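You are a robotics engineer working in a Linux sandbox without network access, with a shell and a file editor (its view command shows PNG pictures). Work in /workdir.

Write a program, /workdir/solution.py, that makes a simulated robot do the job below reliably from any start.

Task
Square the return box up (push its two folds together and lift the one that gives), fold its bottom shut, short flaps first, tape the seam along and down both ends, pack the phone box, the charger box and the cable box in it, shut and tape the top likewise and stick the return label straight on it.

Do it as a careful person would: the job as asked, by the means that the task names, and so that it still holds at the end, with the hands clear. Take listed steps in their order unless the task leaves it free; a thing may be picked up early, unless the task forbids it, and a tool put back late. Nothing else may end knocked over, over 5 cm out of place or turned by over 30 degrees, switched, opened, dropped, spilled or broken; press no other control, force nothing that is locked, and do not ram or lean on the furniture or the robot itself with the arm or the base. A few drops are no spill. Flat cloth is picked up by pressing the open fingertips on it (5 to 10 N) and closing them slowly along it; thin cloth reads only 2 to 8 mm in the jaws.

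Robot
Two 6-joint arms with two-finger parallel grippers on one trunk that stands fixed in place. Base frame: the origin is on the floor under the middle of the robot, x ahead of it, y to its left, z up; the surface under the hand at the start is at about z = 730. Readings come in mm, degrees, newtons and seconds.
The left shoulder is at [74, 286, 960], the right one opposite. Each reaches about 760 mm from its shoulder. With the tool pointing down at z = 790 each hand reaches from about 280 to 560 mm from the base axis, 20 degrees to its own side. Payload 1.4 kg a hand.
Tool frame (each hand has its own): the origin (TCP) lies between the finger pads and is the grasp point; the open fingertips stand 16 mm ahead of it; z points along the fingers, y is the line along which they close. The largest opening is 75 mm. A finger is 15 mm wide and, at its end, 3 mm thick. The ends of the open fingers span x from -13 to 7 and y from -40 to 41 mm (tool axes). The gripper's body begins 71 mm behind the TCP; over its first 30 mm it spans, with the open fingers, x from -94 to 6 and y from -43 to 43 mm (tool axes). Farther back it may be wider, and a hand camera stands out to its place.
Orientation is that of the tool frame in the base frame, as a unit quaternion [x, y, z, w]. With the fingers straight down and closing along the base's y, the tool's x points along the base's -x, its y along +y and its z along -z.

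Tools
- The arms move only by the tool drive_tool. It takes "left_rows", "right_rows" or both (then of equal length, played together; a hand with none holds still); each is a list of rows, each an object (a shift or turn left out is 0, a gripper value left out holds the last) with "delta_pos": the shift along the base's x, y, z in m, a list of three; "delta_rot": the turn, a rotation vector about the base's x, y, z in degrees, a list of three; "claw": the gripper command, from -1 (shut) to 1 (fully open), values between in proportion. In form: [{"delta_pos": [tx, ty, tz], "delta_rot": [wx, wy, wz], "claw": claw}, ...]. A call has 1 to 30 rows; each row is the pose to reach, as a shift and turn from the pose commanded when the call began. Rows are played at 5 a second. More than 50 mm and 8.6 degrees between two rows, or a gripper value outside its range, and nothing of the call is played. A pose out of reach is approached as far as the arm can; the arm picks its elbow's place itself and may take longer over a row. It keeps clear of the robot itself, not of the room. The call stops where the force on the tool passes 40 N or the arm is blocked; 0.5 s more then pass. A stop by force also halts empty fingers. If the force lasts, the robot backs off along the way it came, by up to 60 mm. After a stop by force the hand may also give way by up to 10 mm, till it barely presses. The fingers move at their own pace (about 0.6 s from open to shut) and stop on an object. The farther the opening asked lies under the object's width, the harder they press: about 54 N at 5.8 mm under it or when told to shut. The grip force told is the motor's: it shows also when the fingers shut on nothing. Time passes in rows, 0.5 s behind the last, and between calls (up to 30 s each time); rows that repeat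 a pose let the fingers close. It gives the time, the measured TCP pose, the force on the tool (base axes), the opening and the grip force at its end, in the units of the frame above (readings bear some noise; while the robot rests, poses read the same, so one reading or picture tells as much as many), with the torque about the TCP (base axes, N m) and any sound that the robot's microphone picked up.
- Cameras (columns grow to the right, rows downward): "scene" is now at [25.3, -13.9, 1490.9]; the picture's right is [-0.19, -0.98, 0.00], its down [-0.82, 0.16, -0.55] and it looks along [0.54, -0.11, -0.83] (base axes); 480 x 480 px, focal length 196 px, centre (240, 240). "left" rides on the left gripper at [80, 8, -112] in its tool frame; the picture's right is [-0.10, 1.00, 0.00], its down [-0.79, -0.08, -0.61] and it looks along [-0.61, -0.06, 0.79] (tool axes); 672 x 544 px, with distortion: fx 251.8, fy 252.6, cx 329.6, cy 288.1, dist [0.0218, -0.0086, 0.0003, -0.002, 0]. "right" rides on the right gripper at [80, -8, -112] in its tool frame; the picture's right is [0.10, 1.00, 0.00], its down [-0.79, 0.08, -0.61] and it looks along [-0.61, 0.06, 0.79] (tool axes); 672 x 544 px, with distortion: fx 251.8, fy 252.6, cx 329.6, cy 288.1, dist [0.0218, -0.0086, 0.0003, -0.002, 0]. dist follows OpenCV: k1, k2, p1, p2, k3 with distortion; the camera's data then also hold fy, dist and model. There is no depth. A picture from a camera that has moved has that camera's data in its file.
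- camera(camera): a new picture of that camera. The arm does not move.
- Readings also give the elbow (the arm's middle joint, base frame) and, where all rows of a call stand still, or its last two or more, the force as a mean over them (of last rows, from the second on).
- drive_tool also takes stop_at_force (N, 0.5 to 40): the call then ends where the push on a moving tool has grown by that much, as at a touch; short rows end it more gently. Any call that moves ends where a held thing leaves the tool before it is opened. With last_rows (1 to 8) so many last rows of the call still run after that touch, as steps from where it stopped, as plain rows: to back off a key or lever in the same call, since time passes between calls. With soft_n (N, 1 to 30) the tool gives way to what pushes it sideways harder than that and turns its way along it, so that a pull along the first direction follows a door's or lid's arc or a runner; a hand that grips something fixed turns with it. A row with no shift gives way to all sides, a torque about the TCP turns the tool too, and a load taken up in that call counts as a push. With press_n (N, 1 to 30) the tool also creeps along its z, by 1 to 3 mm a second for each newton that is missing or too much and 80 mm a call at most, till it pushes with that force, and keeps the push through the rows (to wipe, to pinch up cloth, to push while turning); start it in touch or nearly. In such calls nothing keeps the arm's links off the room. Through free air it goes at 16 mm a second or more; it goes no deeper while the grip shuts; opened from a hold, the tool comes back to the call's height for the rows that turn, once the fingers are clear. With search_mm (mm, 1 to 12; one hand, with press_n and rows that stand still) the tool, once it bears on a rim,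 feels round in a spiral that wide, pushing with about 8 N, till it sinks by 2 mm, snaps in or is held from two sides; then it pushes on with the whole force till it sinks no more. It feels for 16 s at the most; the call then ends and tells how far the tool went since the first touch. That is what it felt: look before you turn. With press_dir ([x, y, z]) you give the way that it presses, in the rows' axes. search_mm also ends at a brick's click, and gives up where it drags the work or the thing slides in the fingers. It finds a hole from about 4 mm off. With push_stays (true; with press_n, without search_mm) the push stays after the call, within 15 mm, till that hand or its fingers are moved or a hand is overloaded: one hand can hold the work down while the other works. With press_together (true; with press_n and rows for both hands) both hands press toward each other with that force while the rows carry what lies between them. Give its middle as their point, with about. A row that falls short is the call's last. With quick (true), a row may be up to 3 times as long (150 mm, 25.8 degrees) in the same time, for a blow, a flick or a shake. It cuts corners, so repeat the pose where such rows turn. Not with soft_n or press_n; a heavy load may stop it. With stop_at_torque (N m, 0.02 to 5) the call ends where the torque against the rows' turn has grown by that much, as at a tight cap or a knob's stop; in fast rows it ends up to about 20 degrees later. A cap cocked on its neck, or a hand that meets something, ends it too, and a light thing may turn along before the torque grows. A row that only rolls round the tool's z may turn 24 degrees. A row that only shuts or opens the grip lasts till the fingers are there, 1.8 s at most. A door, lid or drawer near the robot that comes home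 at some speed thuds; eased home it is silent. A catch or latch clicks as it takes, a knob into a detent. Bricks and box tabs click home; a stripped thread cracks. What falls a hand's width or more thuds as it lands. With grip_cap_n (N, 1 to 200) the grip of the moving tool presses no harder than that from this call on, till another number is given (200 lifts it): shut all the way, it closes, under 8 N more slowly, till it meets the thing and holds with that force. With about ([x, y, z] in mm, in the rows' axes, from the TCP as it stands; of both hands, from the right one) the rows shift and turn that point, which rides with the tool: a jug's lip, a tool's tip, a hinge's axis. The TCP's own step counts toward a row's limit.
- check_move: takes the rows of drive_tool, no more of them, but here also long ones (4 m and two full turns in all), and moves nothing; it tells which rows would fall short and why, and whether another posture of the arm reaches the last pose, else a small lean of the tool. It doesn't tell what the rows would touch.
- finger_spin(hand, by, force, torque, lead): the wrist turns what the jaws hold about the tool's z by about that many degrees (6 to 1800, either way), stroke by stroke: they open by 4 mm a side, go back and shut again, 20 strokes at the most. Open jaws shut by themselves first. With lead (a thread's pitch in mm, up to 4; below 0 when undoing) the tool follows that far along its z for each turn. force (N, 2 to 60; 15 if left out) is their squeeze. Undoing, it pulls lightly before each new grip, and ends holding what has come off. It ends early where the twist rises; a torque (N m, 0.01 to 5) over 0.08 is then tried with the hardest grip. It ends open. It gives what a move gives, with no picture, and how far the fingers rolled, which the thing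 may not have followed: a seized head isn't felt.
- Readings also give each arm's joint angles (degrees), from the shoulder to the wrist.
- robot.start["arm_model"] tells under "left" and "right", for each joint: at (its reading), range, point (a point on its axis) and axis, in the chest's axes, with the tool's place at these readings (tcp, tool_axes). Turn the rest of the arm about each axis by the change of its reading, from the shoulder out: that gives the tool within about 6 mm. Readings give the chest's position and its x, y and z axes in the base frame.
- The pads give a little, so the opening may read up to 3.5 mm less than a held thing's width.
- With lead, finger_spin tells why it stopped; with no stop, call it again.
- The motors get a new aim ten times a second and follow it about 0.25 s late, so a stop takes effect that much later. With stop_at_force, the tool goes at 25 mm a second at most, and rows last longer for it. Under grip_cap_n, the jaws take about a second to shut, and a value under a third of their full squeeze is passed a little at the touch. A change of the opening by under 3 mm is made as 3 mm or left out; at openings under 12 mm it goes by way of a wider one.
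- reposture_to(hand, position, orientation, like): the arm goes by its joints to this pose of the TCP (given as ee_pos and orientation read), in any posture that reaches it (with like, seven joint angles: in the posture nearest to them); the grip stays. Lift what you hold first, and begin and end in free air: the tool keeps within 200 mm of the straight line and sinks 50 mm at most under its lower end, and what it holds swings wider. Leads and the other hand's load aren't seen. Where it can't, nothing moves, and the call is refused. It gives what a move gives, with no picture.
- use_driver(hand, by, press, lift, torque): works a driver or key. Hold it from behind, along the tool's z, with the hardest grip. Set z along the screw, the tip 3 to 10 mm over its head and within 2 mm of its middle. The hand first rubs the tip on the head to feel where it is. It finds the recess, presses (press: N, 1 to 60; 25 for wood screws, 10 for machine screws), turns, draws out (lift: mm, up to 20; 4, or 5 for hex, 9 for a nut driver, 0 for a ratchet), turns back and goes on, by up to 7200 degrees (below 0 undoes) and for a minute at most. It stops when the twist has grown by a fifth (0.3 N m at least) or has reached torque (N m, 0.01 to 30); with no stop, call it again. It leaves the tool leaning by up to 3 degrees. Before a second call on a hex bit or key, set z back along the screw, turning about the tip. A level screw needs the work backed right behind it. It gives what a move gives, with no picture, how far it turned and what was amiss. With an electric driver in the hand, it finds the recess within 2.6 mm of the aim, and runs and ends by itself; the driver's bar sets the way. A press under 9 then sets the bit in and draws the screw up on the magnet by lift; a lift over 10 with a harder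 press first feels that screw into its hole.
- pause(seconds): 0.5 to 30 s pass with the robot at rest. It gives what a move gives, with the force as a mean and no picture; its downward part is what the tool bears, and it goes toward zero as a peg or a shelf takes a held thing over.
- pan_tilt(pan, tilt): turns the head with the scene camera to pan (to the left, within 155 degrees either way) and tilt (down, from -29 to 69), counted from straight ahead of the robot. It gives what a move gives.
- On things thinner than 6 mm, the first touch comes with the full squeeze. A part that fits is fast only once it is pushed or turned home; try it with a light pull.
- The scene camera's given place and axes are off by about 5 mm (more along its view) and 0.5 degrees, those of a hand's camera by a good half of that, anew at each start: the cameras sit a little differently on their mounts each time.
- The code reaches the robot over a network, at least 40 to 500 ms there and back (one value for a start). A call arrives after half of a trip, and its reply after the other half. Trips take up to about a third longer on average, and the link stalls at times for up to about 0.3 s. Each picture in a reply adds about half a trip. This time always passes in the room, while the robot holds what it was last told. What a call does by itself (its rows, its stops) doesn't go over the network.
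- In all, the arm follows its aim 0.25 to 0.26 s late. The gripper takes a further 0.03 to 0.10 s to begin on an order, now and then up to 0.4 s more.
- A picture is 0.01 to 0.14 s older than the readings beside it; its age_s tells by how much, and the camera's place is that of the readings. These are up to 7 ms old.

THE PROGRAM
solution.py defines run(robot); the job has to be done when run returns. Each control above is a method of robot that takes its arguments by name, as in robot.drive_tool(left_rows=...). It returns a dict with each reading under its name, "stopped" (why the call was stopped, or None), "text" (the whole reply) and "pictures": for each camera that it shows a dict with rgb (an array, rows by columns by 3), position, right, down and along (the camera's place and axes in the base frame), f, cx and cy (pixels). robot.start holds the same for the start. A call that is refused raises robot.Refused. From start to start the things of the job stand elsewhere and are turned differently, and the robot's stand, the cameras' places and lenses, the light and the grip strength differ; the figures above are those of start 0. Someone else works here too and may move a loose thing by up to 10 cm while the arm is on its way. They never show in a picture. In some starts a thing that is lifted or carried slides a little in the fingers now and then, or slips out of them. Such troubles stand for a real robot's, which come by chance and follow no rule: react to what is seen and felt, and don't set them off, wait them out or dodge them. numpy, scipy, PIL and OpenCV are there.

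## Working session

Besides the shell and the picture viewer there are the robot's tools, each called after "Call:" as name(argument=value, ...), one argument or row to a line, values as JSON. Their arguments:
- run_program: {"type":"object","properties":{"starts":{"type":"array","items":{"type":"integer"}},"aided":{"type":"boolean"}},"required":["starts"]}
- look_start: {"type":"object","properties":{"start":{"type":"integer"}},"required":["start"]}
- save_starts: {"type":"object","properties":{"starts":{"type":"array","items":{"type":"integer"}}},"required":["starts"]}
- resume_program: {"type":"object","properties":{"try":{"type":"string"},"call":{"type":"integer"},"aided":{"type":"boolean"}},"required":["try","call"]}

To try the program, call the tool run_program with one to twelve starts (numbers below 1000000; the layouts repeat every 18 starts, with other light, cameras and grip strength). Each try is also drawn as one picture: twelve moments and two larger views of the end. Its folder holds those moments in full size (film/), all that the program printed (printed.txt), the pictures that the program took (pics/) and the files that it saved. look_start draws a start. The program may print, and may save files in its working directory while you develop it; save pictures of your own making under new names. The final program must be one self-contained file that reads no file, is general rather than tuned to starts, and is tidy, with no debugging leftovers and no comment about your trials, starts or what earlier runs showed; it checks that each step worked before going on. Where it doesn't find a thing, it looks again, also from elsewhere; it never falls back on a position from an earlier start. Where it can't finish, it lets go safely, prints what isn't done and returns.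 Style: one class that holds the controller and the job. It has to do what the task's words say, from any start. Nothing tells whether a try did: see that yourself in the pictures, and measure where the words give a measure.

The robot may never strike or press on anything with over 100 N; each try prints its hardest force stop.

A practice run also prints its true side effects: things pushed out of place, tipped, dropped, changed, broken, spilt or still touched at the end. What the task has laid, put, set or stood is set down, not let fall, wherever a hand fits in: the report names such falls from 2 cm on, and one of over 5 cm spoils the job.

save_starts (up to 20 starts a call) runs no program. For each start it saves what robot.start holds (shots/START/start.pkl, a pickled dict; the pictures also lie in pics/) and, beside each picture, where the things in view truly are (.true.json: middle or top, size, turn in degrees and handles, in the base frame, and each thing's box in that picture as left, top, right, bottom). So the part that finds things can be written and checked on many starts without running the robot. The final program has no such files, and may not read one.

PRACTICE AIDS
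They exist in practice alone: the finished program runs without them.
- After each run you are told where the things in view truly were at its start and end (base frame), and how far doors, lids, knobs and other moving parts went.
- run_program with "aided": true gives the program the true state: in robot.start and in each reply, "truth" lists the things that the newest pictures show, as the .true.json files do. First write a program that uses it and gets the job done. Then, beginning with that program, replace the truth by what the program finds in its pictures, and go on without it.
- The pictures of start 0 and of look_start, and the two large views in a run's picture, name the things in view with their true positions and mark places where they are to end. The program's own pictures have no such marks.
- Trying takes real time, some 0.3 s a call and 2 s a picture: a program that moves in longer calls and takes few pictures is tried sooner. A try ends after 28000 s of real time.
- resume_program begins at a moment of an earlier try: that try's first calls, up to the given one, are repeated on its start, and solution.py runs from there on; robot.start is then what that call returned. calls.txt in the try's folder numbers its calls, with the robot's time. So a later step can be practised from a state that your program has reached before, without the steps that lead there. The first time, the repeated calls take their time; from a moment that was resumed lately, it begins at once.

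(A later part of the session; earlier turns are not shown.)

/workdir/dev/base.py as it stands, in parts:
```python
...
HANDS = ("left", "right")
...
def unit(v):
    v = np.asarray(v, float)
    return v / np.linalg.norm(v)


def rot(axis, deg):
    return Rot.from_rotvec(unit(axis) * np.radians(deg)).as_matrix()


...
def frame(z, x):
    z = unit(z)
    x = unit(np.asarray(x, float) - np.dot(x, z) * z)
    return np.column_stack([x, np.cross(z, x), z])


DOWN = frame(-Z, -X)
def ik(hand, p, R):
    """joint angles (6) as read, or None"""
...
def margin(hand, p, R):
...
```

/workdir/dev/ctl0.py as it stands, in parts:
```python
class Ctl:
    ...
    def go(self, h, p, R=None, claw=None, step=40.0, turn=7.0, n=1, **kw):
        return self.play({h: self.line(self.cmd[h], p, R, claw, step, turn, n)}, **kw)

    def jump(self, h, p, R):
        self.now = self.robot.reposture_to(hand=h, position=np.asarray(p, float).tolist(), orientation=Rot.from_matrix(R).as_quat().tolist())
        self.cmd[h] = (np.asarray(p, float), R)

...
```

Call:
run_program(
  starts=[6],
  aided=true,
)

```text
start 6: the program ran to its end; ended at 14 s after 14 calls; force stops 0; side effects: none; picture: runs/003_start6/film.png
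truly, at the start (base frame, mm): return box middle [415.0, -201.0, 732.0], turned -94.0 degrees; phone box middle [638.0, 191.0, 745.0], turned -12.0 degrees; return box inside top [376.0, -199.0, 804.0], turned -94.0 degrees; charger box middle [382.0, 44.0, 747.0], turned 104.0 degrees; cable box middle [536.0, -25.0, 743.0], turned -6.0 degrees; return label middle [661.0, 28.0, 805.0], turned -90.0 degrees; return box left bottom flap middle [340.0, -171.0, 738.0], turned to 0.0 degrees (shut 90.0, open 0.0); return box front bottom flap middle [334.0, -196.0, 732.0], turned to 0.0 degrees (shut 90.0, open 0.0); return box left wall middle [417.0, -176.0, 738.0], turned to 2.0 degrees (shut 90.0, open 0.0); return box back bottom flap middle [325.0, -336.0, 741.0], turned to 0.0 degrees (shut 90.0, open 0.0); return box back wall middle [406.0, -341.0, 741.0], turned to 178.0 degrees (shut 90.0, open 0.0); return box left top flap middle [494.0, -181.0, 738.0], turned to 0.0 degrees (shut 90.0, open 0.0); return box front top flap middle [496.0, -206.0, 732.0], turned to 0.0 degrees (shut 90.0, open 0.0); return box back top flap middle [488.0, -346.0, 741.0], turned to 0.0 degrees (shut 90.0, open 0.0)
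truly, at the end (base frame, mm): return box middle [415.0, -201.0, 732.0], turned -94.0 degrees; phone box middle [638.0, 191.0, 745.0], turned -12.0 degrees; return box inside top [376.0, -199.0, 804.0], turned -94.0 degrees; charger box middle [382.0, 44.0, 747.0], turned 104.0 degrees; cable box middle [536.0, -25.0, 743.0], turned -6.0 degrees; return label middle [661.0, 28.0, 805.0], turned -90.0 degrees; red tape gun middle [536.0, -565.0, 759.0], turned 26.0 degrees; label feeder middle [687.0, 28.0, 767.0], turned -90.0 degrees; return box right top flap middle [482.0, -371.0, 734.0], turned to -0.0 degrees (shut 90.0, open 0.0); return box back top flap middle [488.0, -346.0, 741.0], turned to 0.0 degrees (shut 90.0, open 0.0); return box right wall middle [405.0, -366.0, 734.0], turned to 2.0 degrees (shut 90.0, open 0.0); return box back wall middle [406.0, -341.0, 741.0], turned to 178.0 degrees (shut 90.0, open 0.0); return box back bottom flap middle [325.0, -336.0, 741.0], turned to 0.0 degrees (shut 90.0, open 0.0); return box front top flap middle [496.0, -206.0, 732.0], turned to 0.0 degrees (shut 90.0, open 0.0); return box left top flap middle [494.0, -181.0, 738.0], turned to 0.0 degrees (shut 90.0, open 0.0); return box left wall middle [417.0, -176.0, 738.0], turned to 2.0 degrees (shut 90.0, open 0.0)
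truly, parts that move: return box left bottom flap turns from 90 (shut) to 0 (open) degrees: 0 at the start, 0 to 0 on the way, 0 at the end; return box front bottom flap turns from 90 (shut) to 0 (open) degrees: 0 at the start, 0 to 0 on the way, 0 at the end; return box left wall turns from 90 (shut) to 0 (open) degrees: 2 at the start, 2 to 2 on the way, 2 at the end; return box back bottom flap turns from 90 (shut) to 0 (open) degrees: 0 at the start, 0 to 0 on the way, 0 at the end; return box back wall turns from 90 (shut) to 0 (open) degrees: 178 at the start, 178 to 178 on the way, 178 at the end; return box left top flap turns from 90 (shut) to 0 (open) degrees: 0 at the start, 0 to 0 on the way, 0 at the end; return box front top flap turns from 90 (shut) to 0 (open) degrees: 0 at the start, 0 to 0 on the way, 0 at the end; return box back top flap turns from 90 (shut) to 0 (open) degrees: 0 at the start, 0 to 0 on the way, 0 at the end
force: [0.7, 0.6, -0.5]
right_torque: [0.02, -0.01, -0.08]
right_gripper_width: 75.1
right_gripper_force: 0.1
right_joint angles: [-5.2, 9.7, 0.0, 90.2, 80.3, 90.1, -5.2]
right_elbow: [124.1, -306.1, 1219.9]
right joints allow a turn about the tool's z of: [130.0, -120.0]
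chest position: [-0.0, 0.0, 960.0]
chest axes: [[1.0, 0.0, 0.0], [0.0, 1.0, 0.0], [0.0, 0.0, 1.0]]
head pan, tilt: [-2.1, 65.6] dict_keys(['stopped', 'text', 'time', 'left_ee_pos', 'left_orientation', 'left_contact_force', 'left_torque', 'left_gripper_width', 'left_gripper_force', 'left_joint angles', 'left_elbow', 'right_ee_pos', 'right_orientation', 'right_contact_force', 'right_torque', 'right_gripper_width', 'right_gripper_force', 'right_joint angles', 'right_elbow', "right joints allow a turn about the tool's z of", 'chest position', 'chest axes', 'head pan, tilt', 'truth', 'pictures']) []
look right [ 584.68 -292.    978.39] [  1.18  15.47 111.5  -13.33  91.08   0.47] 63.50398979486924
at t=3.2 right p [ 585.2 -293.   984.2] err [ 0.52 -1.    5.81] [ 0.   -0.54  0.  ] F [0.9 0.2 1.2] w 75.1
taken
dict_keys(['stopped', 'text', 'taken', 'truth', 'pictures'])
look right [ 673.28 -362.    984.34] [-7.45 33.6  85.77 -8.11 83.05 -2.7 ] 65.76611013203915
at t=5.1 right p [ 673.  -360.3  989.8] err [-0.28  1.7   5.46] [-0.06 -0.98  0.09] F [-4.8  0.6 -0.1] w 75.1
taken
dict_keys(['stopped', 'text', 'taken', 'truth', 'pictures'])
look right [ 673.28 -192.    984.34] [ 12.84  35.41  82.74  -6.57 101.96   4.69] 62.74462046044839
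at t=7.0 right p [ 671.1 -183.6  985.5] err [-2.18  8.4   1.16] [ 0.02 -0.06  0.99] F [-5.4 -0.6 -1. ] w 75.1
taken
dict_keys(['stopped', 'text', 'taken', 'truth', 'pictures'])
look right [ 491.91 -501.75  857.25] [-22.1   53.29  54.54  64.23  92.62 -22.58] 23.77177600989036
at t=9.1 right p [ 487.4 -506.5  856.1] err [-4.51 -4.75 -1.15] [-0.38  0.12 -0.67] F [-5.2  0.2 -1.3] w 75.1
taken
dict_keys(['stopped', 'text', 'taken', 'truth', 'pictures'])
look left [595.76  51.85 918.95] [24.52 46.85 59.71 32.05 88.31 -1.91] 39.70854948209516
at t=11.2 left p [590.7  43.7 920.8] err [-5.06 -8.15  1.85] [-0.   -0.23 -0.87] F [-9.8  4.1 -2. ] w 75.1
taken
dict_keys(['stopped', 'text', 'taken', 'truth', 'pictures'])
look left [628.19 115.04 900.09] [  8.32  64.37  34.17  52.3   41.68 -53.25] 14.173158522119877
at t=13.2 left p [629.6 118.4 901.6] err [1.41 3.36 1.51] [ 0.32 -0.1   0.58] F [-7.1  1.5 -2.3] w 75.1
taken
dict_keys(['stopped', 'text', 'taken', 'truth', 'pictures'])
```

```bash
cd /workdir; ls -R runs/003_start6; cat runs/003_start6/calls.txt
```

```text
runs/003_start6:
calls.txt
film
film.png
pics
printed.txt
solution.py

runs/003_start6/film:
00_0s.png
01_0s.png
02_5s.png
03_5s.png
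04_5s.png
05_11s.png
06_11s.png
07_14s.png
08_14s.png
09_14s.png
10_14s.png
11_14s.png

runs/003_start6/pics:
000_left.json
000_left.png
000_right.json
000_right.png
000_scene.json
000_scene.png
003_right.json
003_right.png
006_right.json
006_right.png
008_right.json
008_right.png
010_right.json
010_right.png
013_left.json
013_left.png
015_left.json
015_left.png
016_scene.json
016_scene.png
1 1.5 s drive_tool
2 3.2 s reposture_to
3 3.5 s camera
4 5.1 s reposture_to
5 5.5 s camera
6 7.0 s reposture_to
7 7.3 s camera
8 9.1 s reposture_to
9 9.4 s camera
10 11.2 s reposture_to
11 11.6 s camera
12 13.2 s reposture_to
13 13.6 s camera
14 14.1 s camera
```

```bash
cd /workdir; cat > dev/v.py <<'EOF'
#!/usr/bin/env python3
# usage: v.py out.png scale [crop l,t,r,b] [rot] files...
import sys
from PIL import Image, ImageDraw
a=sys.argv[1:]; out=a.pop(0); s=float(a.pop(0)); crop=None; r=False; cols=None
while True:
    if a[0].count(',')==3: crop=tuple(map(int,a.pop(0).split(',')))
    elif a[0]=='rot': r=True; a.pop(0)
    elif a[0].startswith('cols='): cols=int(a.pop(0)[5:])
    else: break
ims=[]
for f in a:
    im=Image.open(f).convert('RGB')
    if crop: im=im.crop(crop)
    if r: im=im.rotate(180)
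    im=im.resize((int(im.width*s),int(im.height*s)),Image.LANCZOS)
    ImageDraw.Draw(im).text((3,3),f.split('/')[-1],fill=(255,255,0))
    ims.append(im)
w=max(i.width for i in ims); h=max(i.height for i in ims)
cols=cols or max(1,min(len(ims),1700//w)); rows=-(-len(ims)//cols)
W=Image.new('RGB',(cols*w,rows*h))
for k,i in enumerate(ims): W.paste(i,((k%cols)*w,(k//cols)*h))
W.save(out)
EOF
chmod +x dev/v.py; P=runs/003_start6/pics; dev/v.py tmp/a.png 2.2 0,0,672,300 rot cols=1 $P/006_right.png $P/008_right.png; dev/v.py tmp/b.png 1.2 rot $P/003_right.png $P/010_right.png $P/013_left.png $P/015_left.png
```

```text
(no output)
```

View /workdir/tmp/a.png

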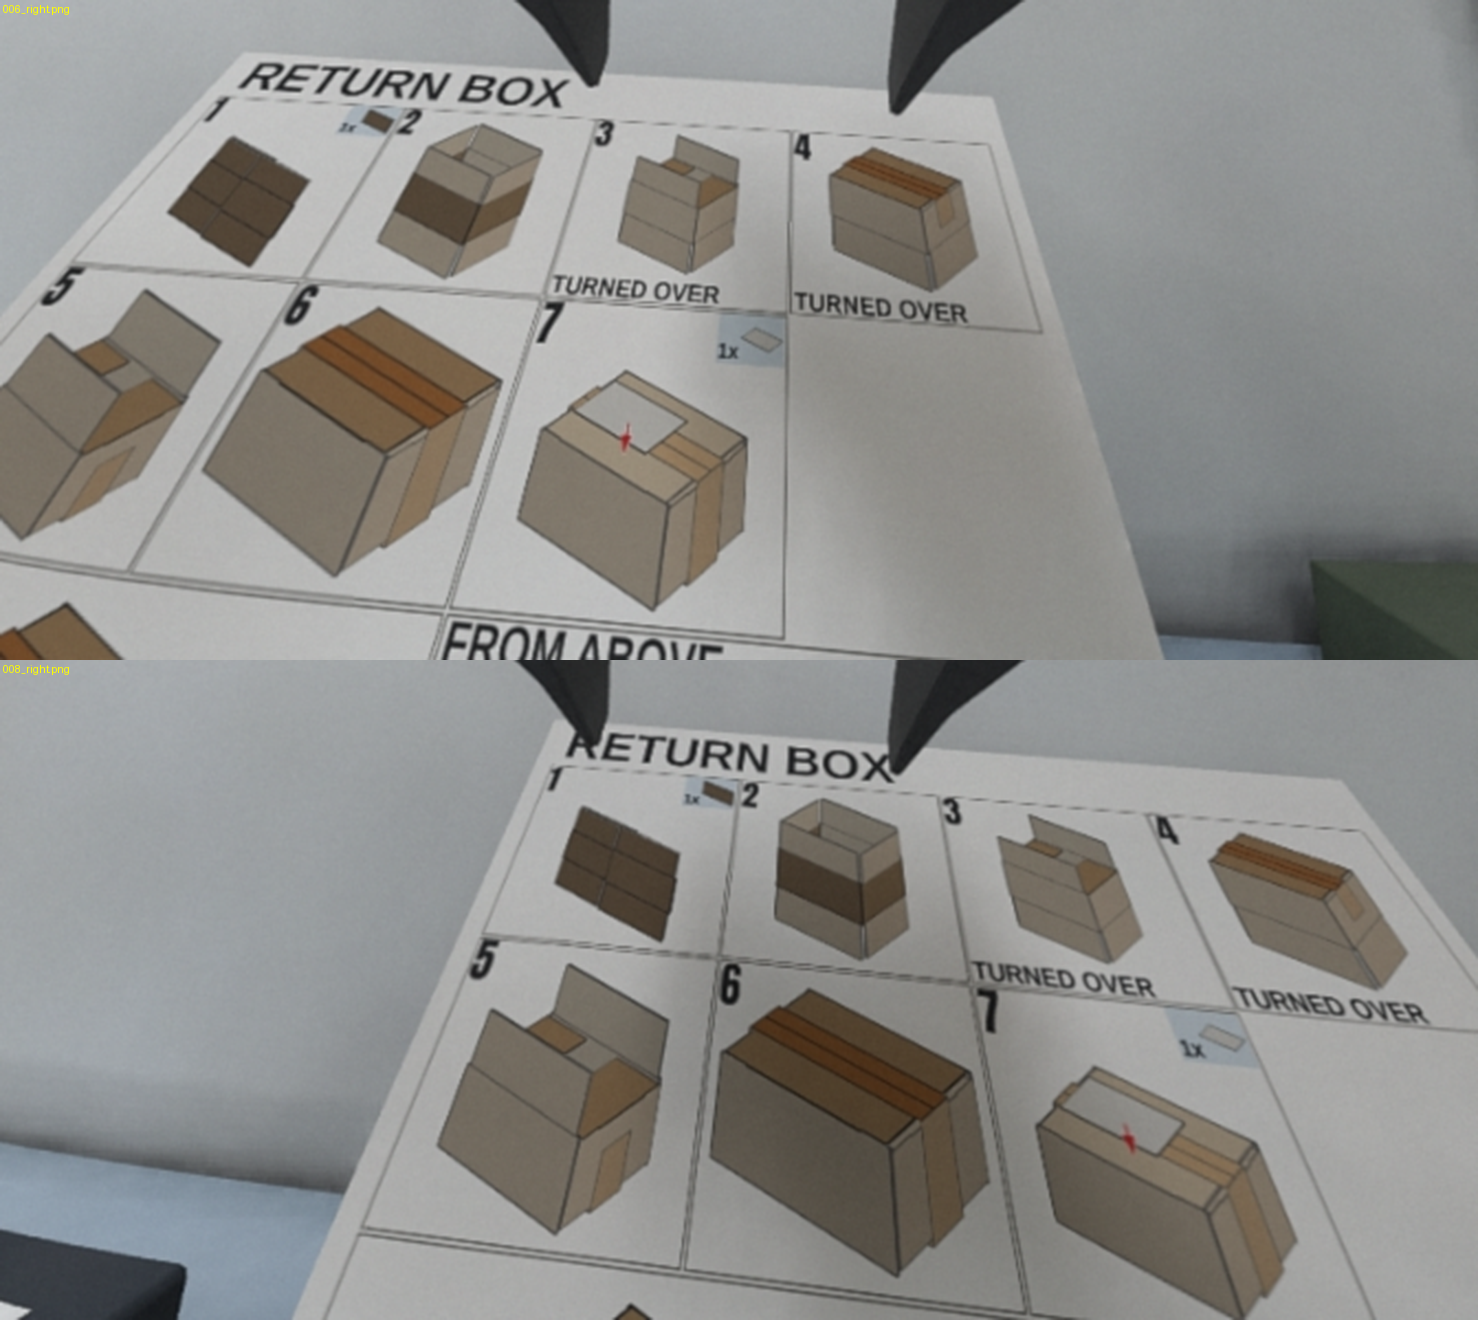

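View /workdir/tmp/b.png

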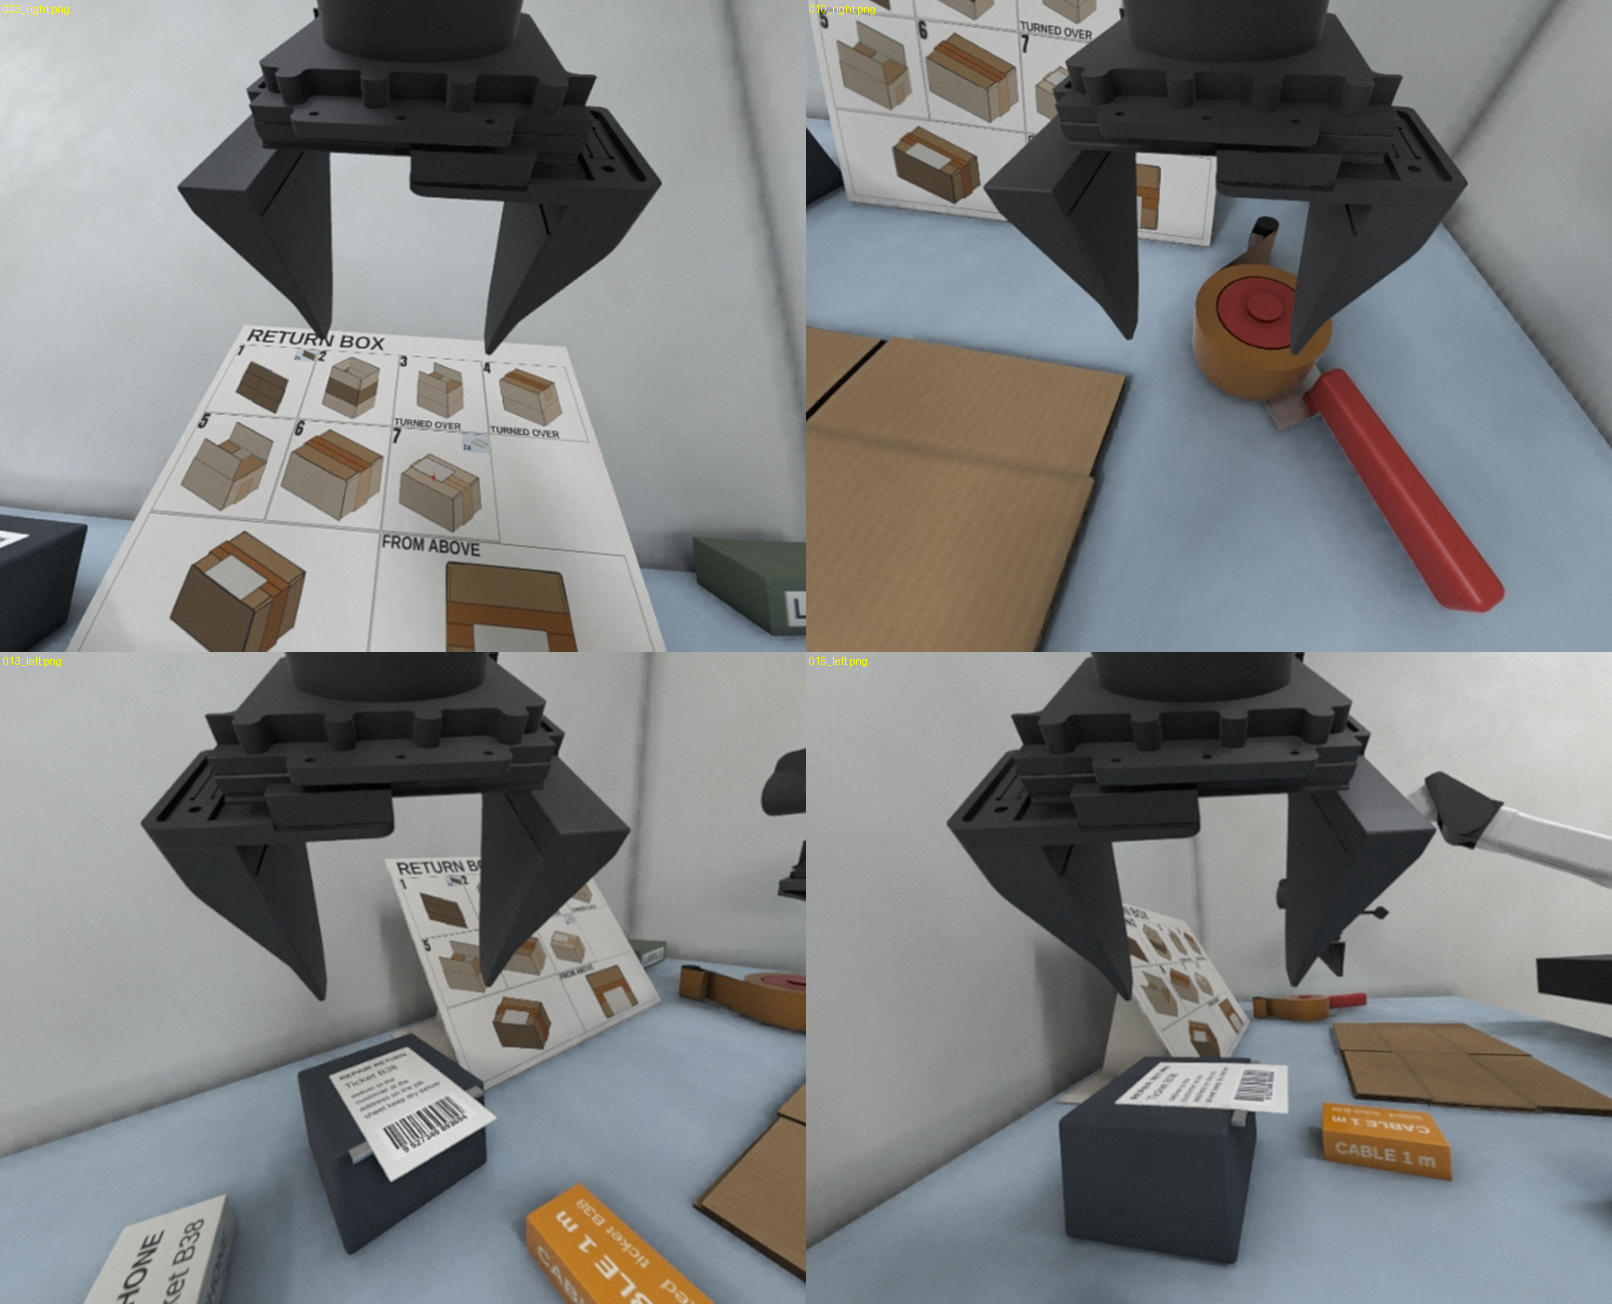

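View /workdir/runs/003_start6/film.png

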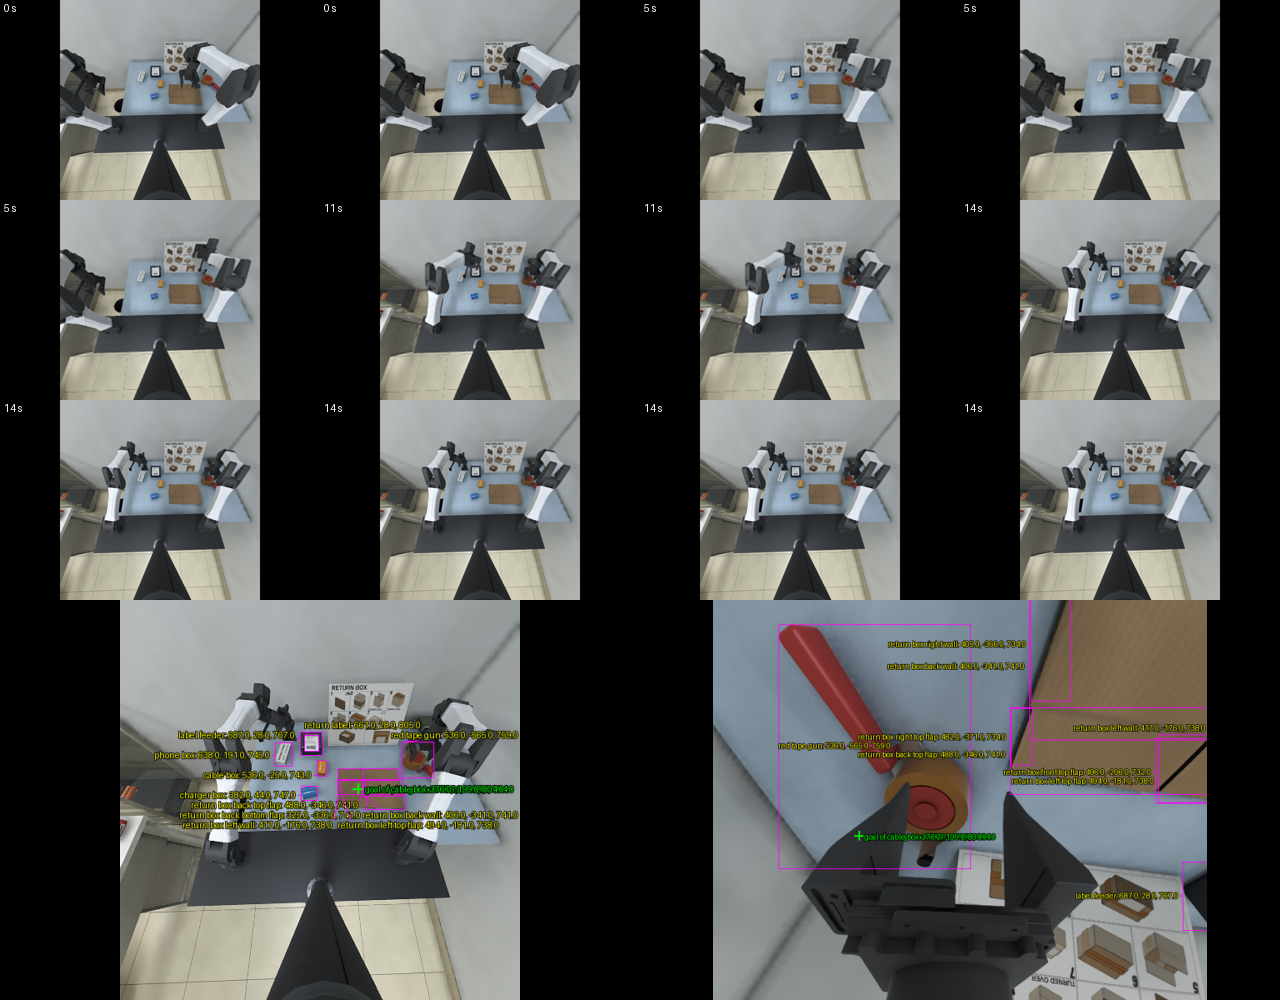

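```bash
cd /workdir/dev; cat > e1.py <<'EOF'

def run(robot):
    c = Ctl(robot)
    def look(h, cam, target, up=Z, off=0):
        d = unit(np.array(target, float) - cam)
        R = frame(d, -np.asarray(up, float))
        R = R @ rot(Y, off)
        p = np.array(cam, float) - R @ [80, 8 if h == "left" else -8, -112]
        print("look", h, p, ik(h, p, R), margin(h, p, R))
        try:
            c.jump(h, p, R)
        except robot.Refused as e:
            print("refused", e); return
        r = robot.camera(camera=h)
        print([t for t in r["truth"] if "gun" in t["name"]][:1])
    c.go("right", [330, -330, 1000], DOWN)
    look("right", [500, -300, 900], [740, -300, 790], off=14)
    look("right", [400, -407, 1000], [400, -407, 750], up=X, off=14)
    look("right", [473, -407, 1000], [473, -407, 750], up=X, off=14)
    look("right", [540, -407, 960], [550, -407, 750], up=X, off=14)
    look("right", [570, -400, 940], [600, -400, 750], up=X, off=14)
    look("right", [480, -250, 900], [580, -400, 750], off=20)
    look("right", [480, -560, 900], [580, -400, 750], off=20)
    look("right", [400, -560, 900], [480, -400, 750], off=20)
    c.jump("right", [330, -500, 1000], DOWN)
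    look("left", [500, -100, 850], [600, -400, 760], off=10)
    look("left", [330, 180, 850], [340, 0, 735], off=20)
    robot.camera(camera="scene")
EOF
cat base.py ctl0.py e1.py > ../solution.py
```

```text
(no output)
```

Call:
run_program(
  starts=[4],
  aided=true,
)

```text
start 4: the program ran to its end; ended at 12 s after 19 calls; force stops 0; side effects: none; picture: runs/004_start4/film.png
truly, at the start (base frame, mm): return box middle [341.0, -73.0, 732.0], turned -82.0 degrees; phone box middle [506.0, 110.0, 745.0], turned 86.0 degrees; return box inside top [302.0, -79.0, 803.0], turned -82.0 degrees; charger box middle [549.0, -111.0, 747.0], turned -92.0 degrees; cable box middle [376.0, 122.0, 743.0], turned -51.0 degrees; return label middle [632.0, 188.0, 805.0], turned -57.0 degrees; return box back wall middle [361.0, -211.0, 741.0], turned to 178.0 degrees (shut 90.0, open 0.0); return box back top flap middle [442.0, -200.0, 741.0], turned to 0.0 degrees (shut 90.0, open 0.0); return box back bottom flap middle [281.0, -223.0, 741.0], turned to 0.0 degrees (shut 90.0, open 0.0); return box left wall middle [337.0, -48.0, 738.0], turned to 2.0 degrees (shut 90.0, open 0.0); return box front top flap middle [421.0, -61.0, 732.0], turned to 0.0 degrees (shut 90.0, open 0.0); return box front bottom flap middle [260.0, -85.0, 732.0], turned to 0.0 degrees (shut 90.0, open 0.0); return box left top flap middle [414.0, -37.0, 738.0], turned to 0.0 degrees (shut 90.0, open 0.0); return box left bottom flap middle [261.0, -59.0, 738.0], turned to 0.0 degrees (shut 90.0, open 0.0); red tape gun middle [473.0, -407.0, 759.0], turned 5.0 degrees; label feeder middle [654.0, 203.0, 767.0], turned -57.0 degrees
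truly, at the end (base frame, mm): return box middle [341.0, -73.0, 732.0], turned -82.0 degrees; phone box middle [506.0, 110.0, 745.0], turned 86.0 degrees; return box inside top [302.0, -79.0, 803.0], turned -82.0 degrees; charger box middle [549.0, -111.0, 747.0], turned -92.0 degrees; cable box middle [376.0, 122.0, 743.0], turned -51.0 degrees; return label middle [632.0, 188.0, 805.0], turned -57.0 degrees; return box left wall middle [337.0, -48.0, 738.0], turned to 2.0 degrees (shut 90.0, open 0.0); return box left top flap middle [414.0, -37.0, 738.0], turned to 0.0 degrees (shut 90.0, open 0.0); return box left bottom flap middle [261.0, -59.0, 738.0], turned to 0.0 degrees (shut 90.0, open 0.0); return box front top flap middle [421.0, -61.0, 732.0], turned to 0.0 degrees (shut 90.0, open 0.0); return box front bottom flap middle [260.0, -85.0, 732.0], turned to 0.0 degrees (shut 90.0, open 0.0); return box back wall middle [361.0, -211.0, 741.0], turned to 178.0 degrees (shut 90.0, open 0.0); return box back top flap middle [442.0, -200.0, 741.0], turned to 0.0 degrees (shut 90.0, open 0.0); return box back bottom flap middle [281.0, -223.0, 741.0], turned to 0.0 degrees (shut 90.0, open 0.0); return box right wall middle [365.0, -236.0, 734.0], turned to 2.0 degrees (shut 90.0, open 0.0); red tape gun middle [473.0, -407.0, 759.0], turned 5.0 degrees
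truly, parts that move: return box back wall turns from 90 (shut) to 0 (open) degrees: 178 at the start, 178 to 178 on the way, 178 at the end; return box back top flap turns from 90 (shut) to 0 (open) degrees: 0 at the start, 0 to 0 on the way, 0 at the end; return box back bottom flap turns from 90 (shut) to 0 (open) degrees: 0 at the start, 0 to 0 on the way, 0 at the end; return box left wall turns from 90 (shut) to 0 (open) degrees: 2 at the start, 2 to 2 on the way, 2 at the end; return box front top flap turns from 90 (shut) to 0 (open) degrees: 0 at the start, 0 to 0 on the way, 0 at the end; return box front bottom flap turns from 90 (shut) to 0 (open) degrees: 0 at the start, 0 to 0 on the way, 0 at the end; return box left top flap turns from 90 (shut) to 0 (open) degrees: 0 at the start, 0 to 0 on the way, 0 at the end; return box left bottom flap turns from 90 (shut) to 0 (open) degrees: 0 at the start, 0 to 0 on the way, 0 at the end
look right [ 637.44 -292.    892.59] [ 0.96 37.89 87.11  3.63 90.75  0.6 ] 67.11268411122042
[{'name': 'red tape gun', 'centre': [473.0, -407.0, 759.0], 'size': [307.0, 125.0, 58.0], 'yaw': 5.0, 'tilt': 0, 'foot_top_z': [730.0, 788.0], 'handles': [[382.0, -432.0, 759.0]]}]
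look right [ 450.53 -399.    871.97] [-11.81  60.17  42.85  90.69  92.84 -11.47] -2.6930650244153753
refused it found no way there; nothing moved
look right [ 523.53 -399.    871.97] None -99.0
refused it found no way there; nothing moved
look right [ 596.56 -399.    834.52] None -99.0
refused it found no way there; nothing moved
look right [ 639.88 -392.    821.42] None -99.0
refused it found no way there; nothing moved
look right [ 556.28 -350.    843.53] [ -1.45  44.45  75.17  41.83 114.32  50.83] 46.1691176016011
[{'name': 'red tape gun', 'centre': [473.0, -407.0, 759.0], 'size': [307.0, 125.0, 58.0], 'yaw': 5.0, 'tilt': 0, 'foot_top_z': [730.0, 788.0], 'handles': [[382.0, -432.0, 759.0]]}]
look right [ 540.39 -448.28  846.34] [-22.72  54.37  56.01  63.97  58.94 -79.14] 24.026686560040858
[{'name': 'red tape gun', 'centre': [473.0, -407.0, 759.0], 'size': [307.0, 125.0, 58.0], 'yaw': 5.0, 'tilt': 0, 'foot_top_z': [730.0, 788.0], 'handles': [[382.0, -432.0, 759.0]]}]
look right [ 448.88 -444.35  843.05] [-26.61  36.38  88.16  55.48  59.98 -90.05] 27.95217450852097
[{'name': 'red tape gun', 'centre': [473.0, -407.0, 759.0], 'size': [307.0, 125.0, 58.0], 'yaw': 5.0, 'tilt': 0, 'foot_top_z': [730.0, 788.0], 'handles': [[382.0, -432.0, 759.0]]}]
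look left [ 535.32 -231.26  873.07] [ 43.19  78.27  23.83  16.78  64.69 -13.27] 3.8318407681013333
[{'name': 'red tape gun', 'centre': [473.0, -407.0, 759.0], 'size': [307.0, 125.0, 58.0], 'yaw': 5.0, 'tilt': 0, 'foot_top_z': [730.0, 788.0], 'handles': [[382.0, -432.0, 759.0]]}]
look left [329.31  48.13 809.77] [ 34.96  19.71 127.39   7.57  61.42 -45.31] 47.605113595225944
[{'name': 'red tape gun', 'centre': [473.0, -407.0, 759.0], 'size': [307.0, 125.0, 58.0], 'yaw': 5.0, 'tilt': 0, 'foot_top_z': [730.0, 788.0], 'handles': [[382.0, -432.0, 759.0]]}]
```

```bash
cd /workdir; P=runs/004_start4/pics; ls $P | grep png; dev/v.py tmp/b.png 1.25 0,0,672,420 rot $(ls $P/*.png | grep -v 000_ | grep -v scene)
```

```text
000_left.png
000_right.png
000_scene.png
003_right.png
009_right.png
012_right.png
014_right.png
017_left.png
020_left.png
021_scene.png
```

View /workdir/tmp/b.png

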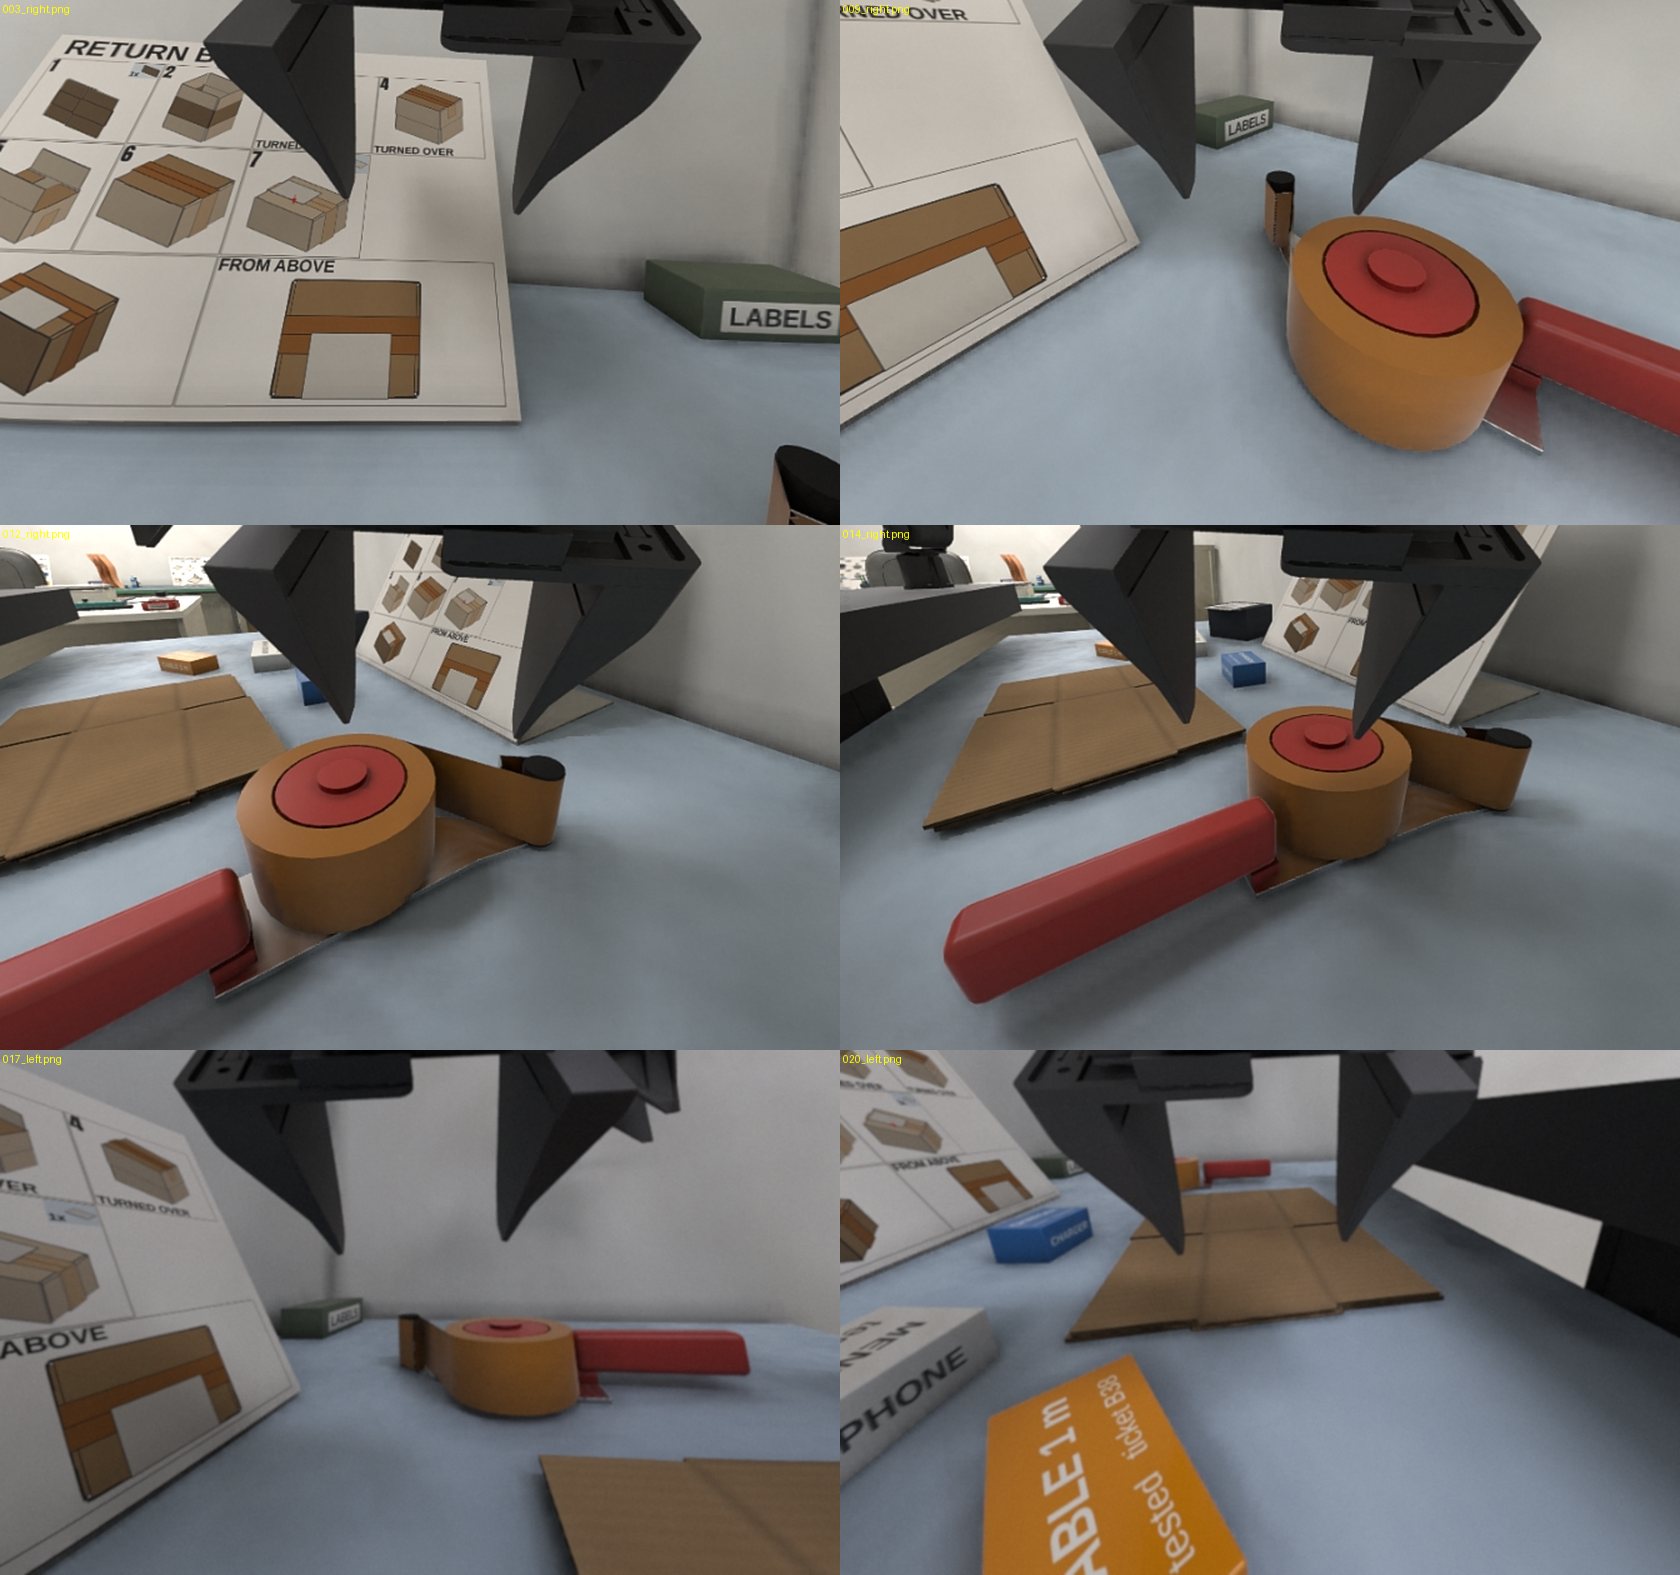

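```bash
cd /workdir/dev; cat > camlib.py <<'EOF'
import json, numpy as np, cv2
from PIL import Image
from base import *
class Cam:
    def __init__(s,d,rgb=None):
        s.p=np.array(d['position'],float); M=np.column_stack([d['right'],d['down'],d['along']]).astype(float)
        u,_,v=np.linalg.svd(M); s.R=u@v
        s.K=np.array([[d['f'],0,d['cx']],[0,d.get('fy',d['f']),d['cy']],[0,0,1.]]); s.dist=np.array(d.get('dist',np.zeros(5)),float)
        s.rgb=d.get('rgb') if rgb is None else rgb
    def proj(s,P):
        P=np.asarray(P,float); q=(P.reshape(-1,3)-s.p)@s.R
        z=np.maximum(q[:,2],1e-3); x=q[:,0]/z; y=q[:,1]/z; r2=np.minimum(x*x+y*y,4.0); k1,k2,p1,p2,k3=s.dist
        g=1+k1*r2+k2*r2*r2
        u=x*g+2*p1*x*y+p2*(r2+2*x*x); v=y*g+p1*(r2+2*y*y)+2*p2*x*y
        return np.stack([u*s.K[0,0]+s.K[0,2],v*s.K[1,1]+s.K[1,2]],-1).reshape(P.shape[:-1]+(2,))
    def ray(s,uv):
        uv=np.asarray(uv,float); n=cv2.undistortPoints(uv.reshape(-1,1,2),s.K,s.dist).reshape(-1,2)
        d=np.c_[n,np.ones(len(n))]@s.R.T
        return (d/np.linalg.norm(d,axis=1,keepdims=True)).reshape(uv.shape[:-1]+(3,))
    def onz(s,uv,z):
        d=s.ray(uv); return s.p+d*((z-s.p[2])/d[...,2:3])
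    def ortho(s,z,xr,yr,res=1.0):
        xs=np.arange(xr[1],xr[0],-res); ys=np.arange(yr[1],yr[0],-res)
        G=np.stack(list(np.meshgrid(xs,ys,indexing='ij'))+[np.full((len(xs),len(ys)),z)],-1)
        m=s.proj(G).astype(np.float32)
        return cv2.remap(s.rgb,m[...,0],m[...,1],cv2.INTER_CUBIC)
def load(f):
    f=f[:-4] if f.endswith('.png') else f
    return Cam(json.load(open(f+'.json')),np.array(Image.open(f+'.png').convert('RGB')))
def grid(im,xr,yr,res,step=50):
    im=im.copy()
    for x in range(int(np.ceil(xr[0]/step))*step,int(xr[1]),step):
        r=int((xr[1]-x)/res); im[r,::3]=(255,255,0); cv2.putText(im,str(x),(2,r-2),0,0.4,(255,255,0),1)
    for y in range(int(np.ceil(yr[0]/step))*step,int(yr[1]),step):
        c=min(int((yr[1]-y)/res),im.shape[1]-1); im[::3,c]=(255,255,0); cv2.putText(im,str(y),(c+2,12),0,0.4,(255,255,0),1)
    return im
def save(im,f='/workdir/tmp/a.png'): Image.fromarray(im).save(f)
EOF
python3 -c "
from camlib import *
xr,yr=(280,680),(-520,-300)
ims=[grid(load('/workdir/runs/004_start4/pics/'+n).ortho(783,xr,yr,0.55),xr,yr,0.55) for n in ['009_right','012_right','014_right','000_right']]
save(np.hstack(ims))
"
```

```text
(no output)
```

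View /workdir/tmp/a.png

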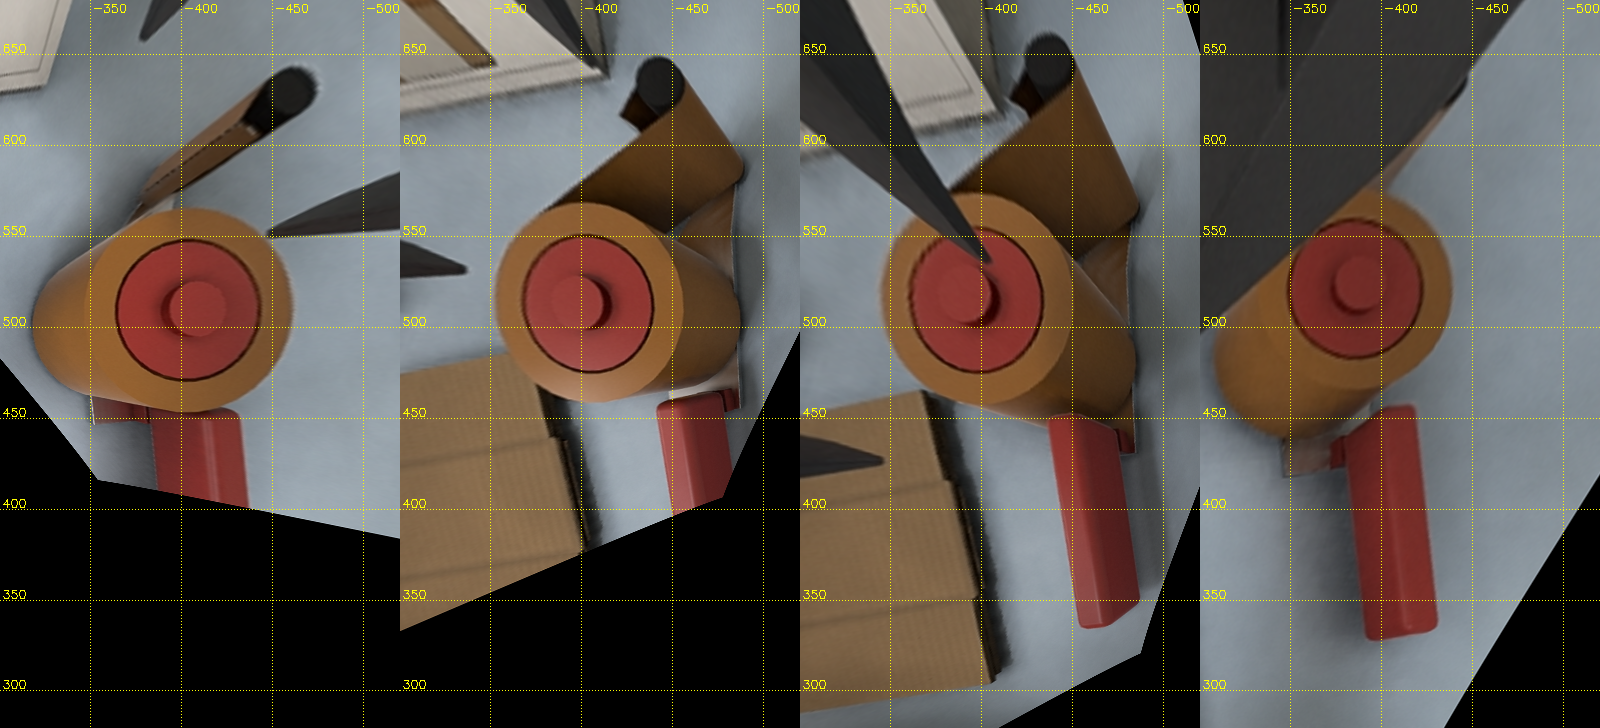

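```bash
cd /workdir/dev; cat > e2.py <<'EOF'

def run(robot):
    import pickle
    c = Ctl(robot)
    rng = np.random.default_rng(1)
    log = []
    T = {t["name"]: t for t in robot.start["truth"]}
    print(robot.start["truth"][:3])
    park = {"left": [300, 450, 1000], "right": [300, -450, 1000]}
    for h in HANDS:
        c.jump(h, park[h], DOWN)
    for h in HANDS:
        s = 1 if h == "left" else -1
        n = 0
        while n < 22:
            p = np.array([rng.uniform(280, 520), s * rng.uniform(-120, 300), rng.uniform(880, 1020)])
            tgt = np.array([rng.uniform(450, 560), rng.uniform(-100, 60), 740])
            z = unit(tgt - p)
            R = frame(z, [-1, 0, -1]) @ rot(Z, rng.uniform(-90, 90)) @ rot(Y, 12)
            if margin(h, p, R) < 6:
                continue
            try:
                c.jump(h, p, R)
            except robot.Refused as e:
                print("refused"); continue
            n += 1
            now = robot.pause(seconds=0.5)
            r = robot.camera(camera=h)
            log.append(dict(h=h, cmd=(p, R), now={k: v for k, v in now.items() if k != "pictures"}, pic=r["pictures"][h], truth=r["truth"]))
        c.jump(h, park[h], DOWN)
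    print(r["truth"])
    r = robot.camera(camera="scene")
    pickle.dump((log, r["pictures"]["scene"], r["truth"]), open("log.pkl", "wb"))
EOF
cat base.py ctl0.py e2.py > ../solution.py
```

```text
(no output)
```

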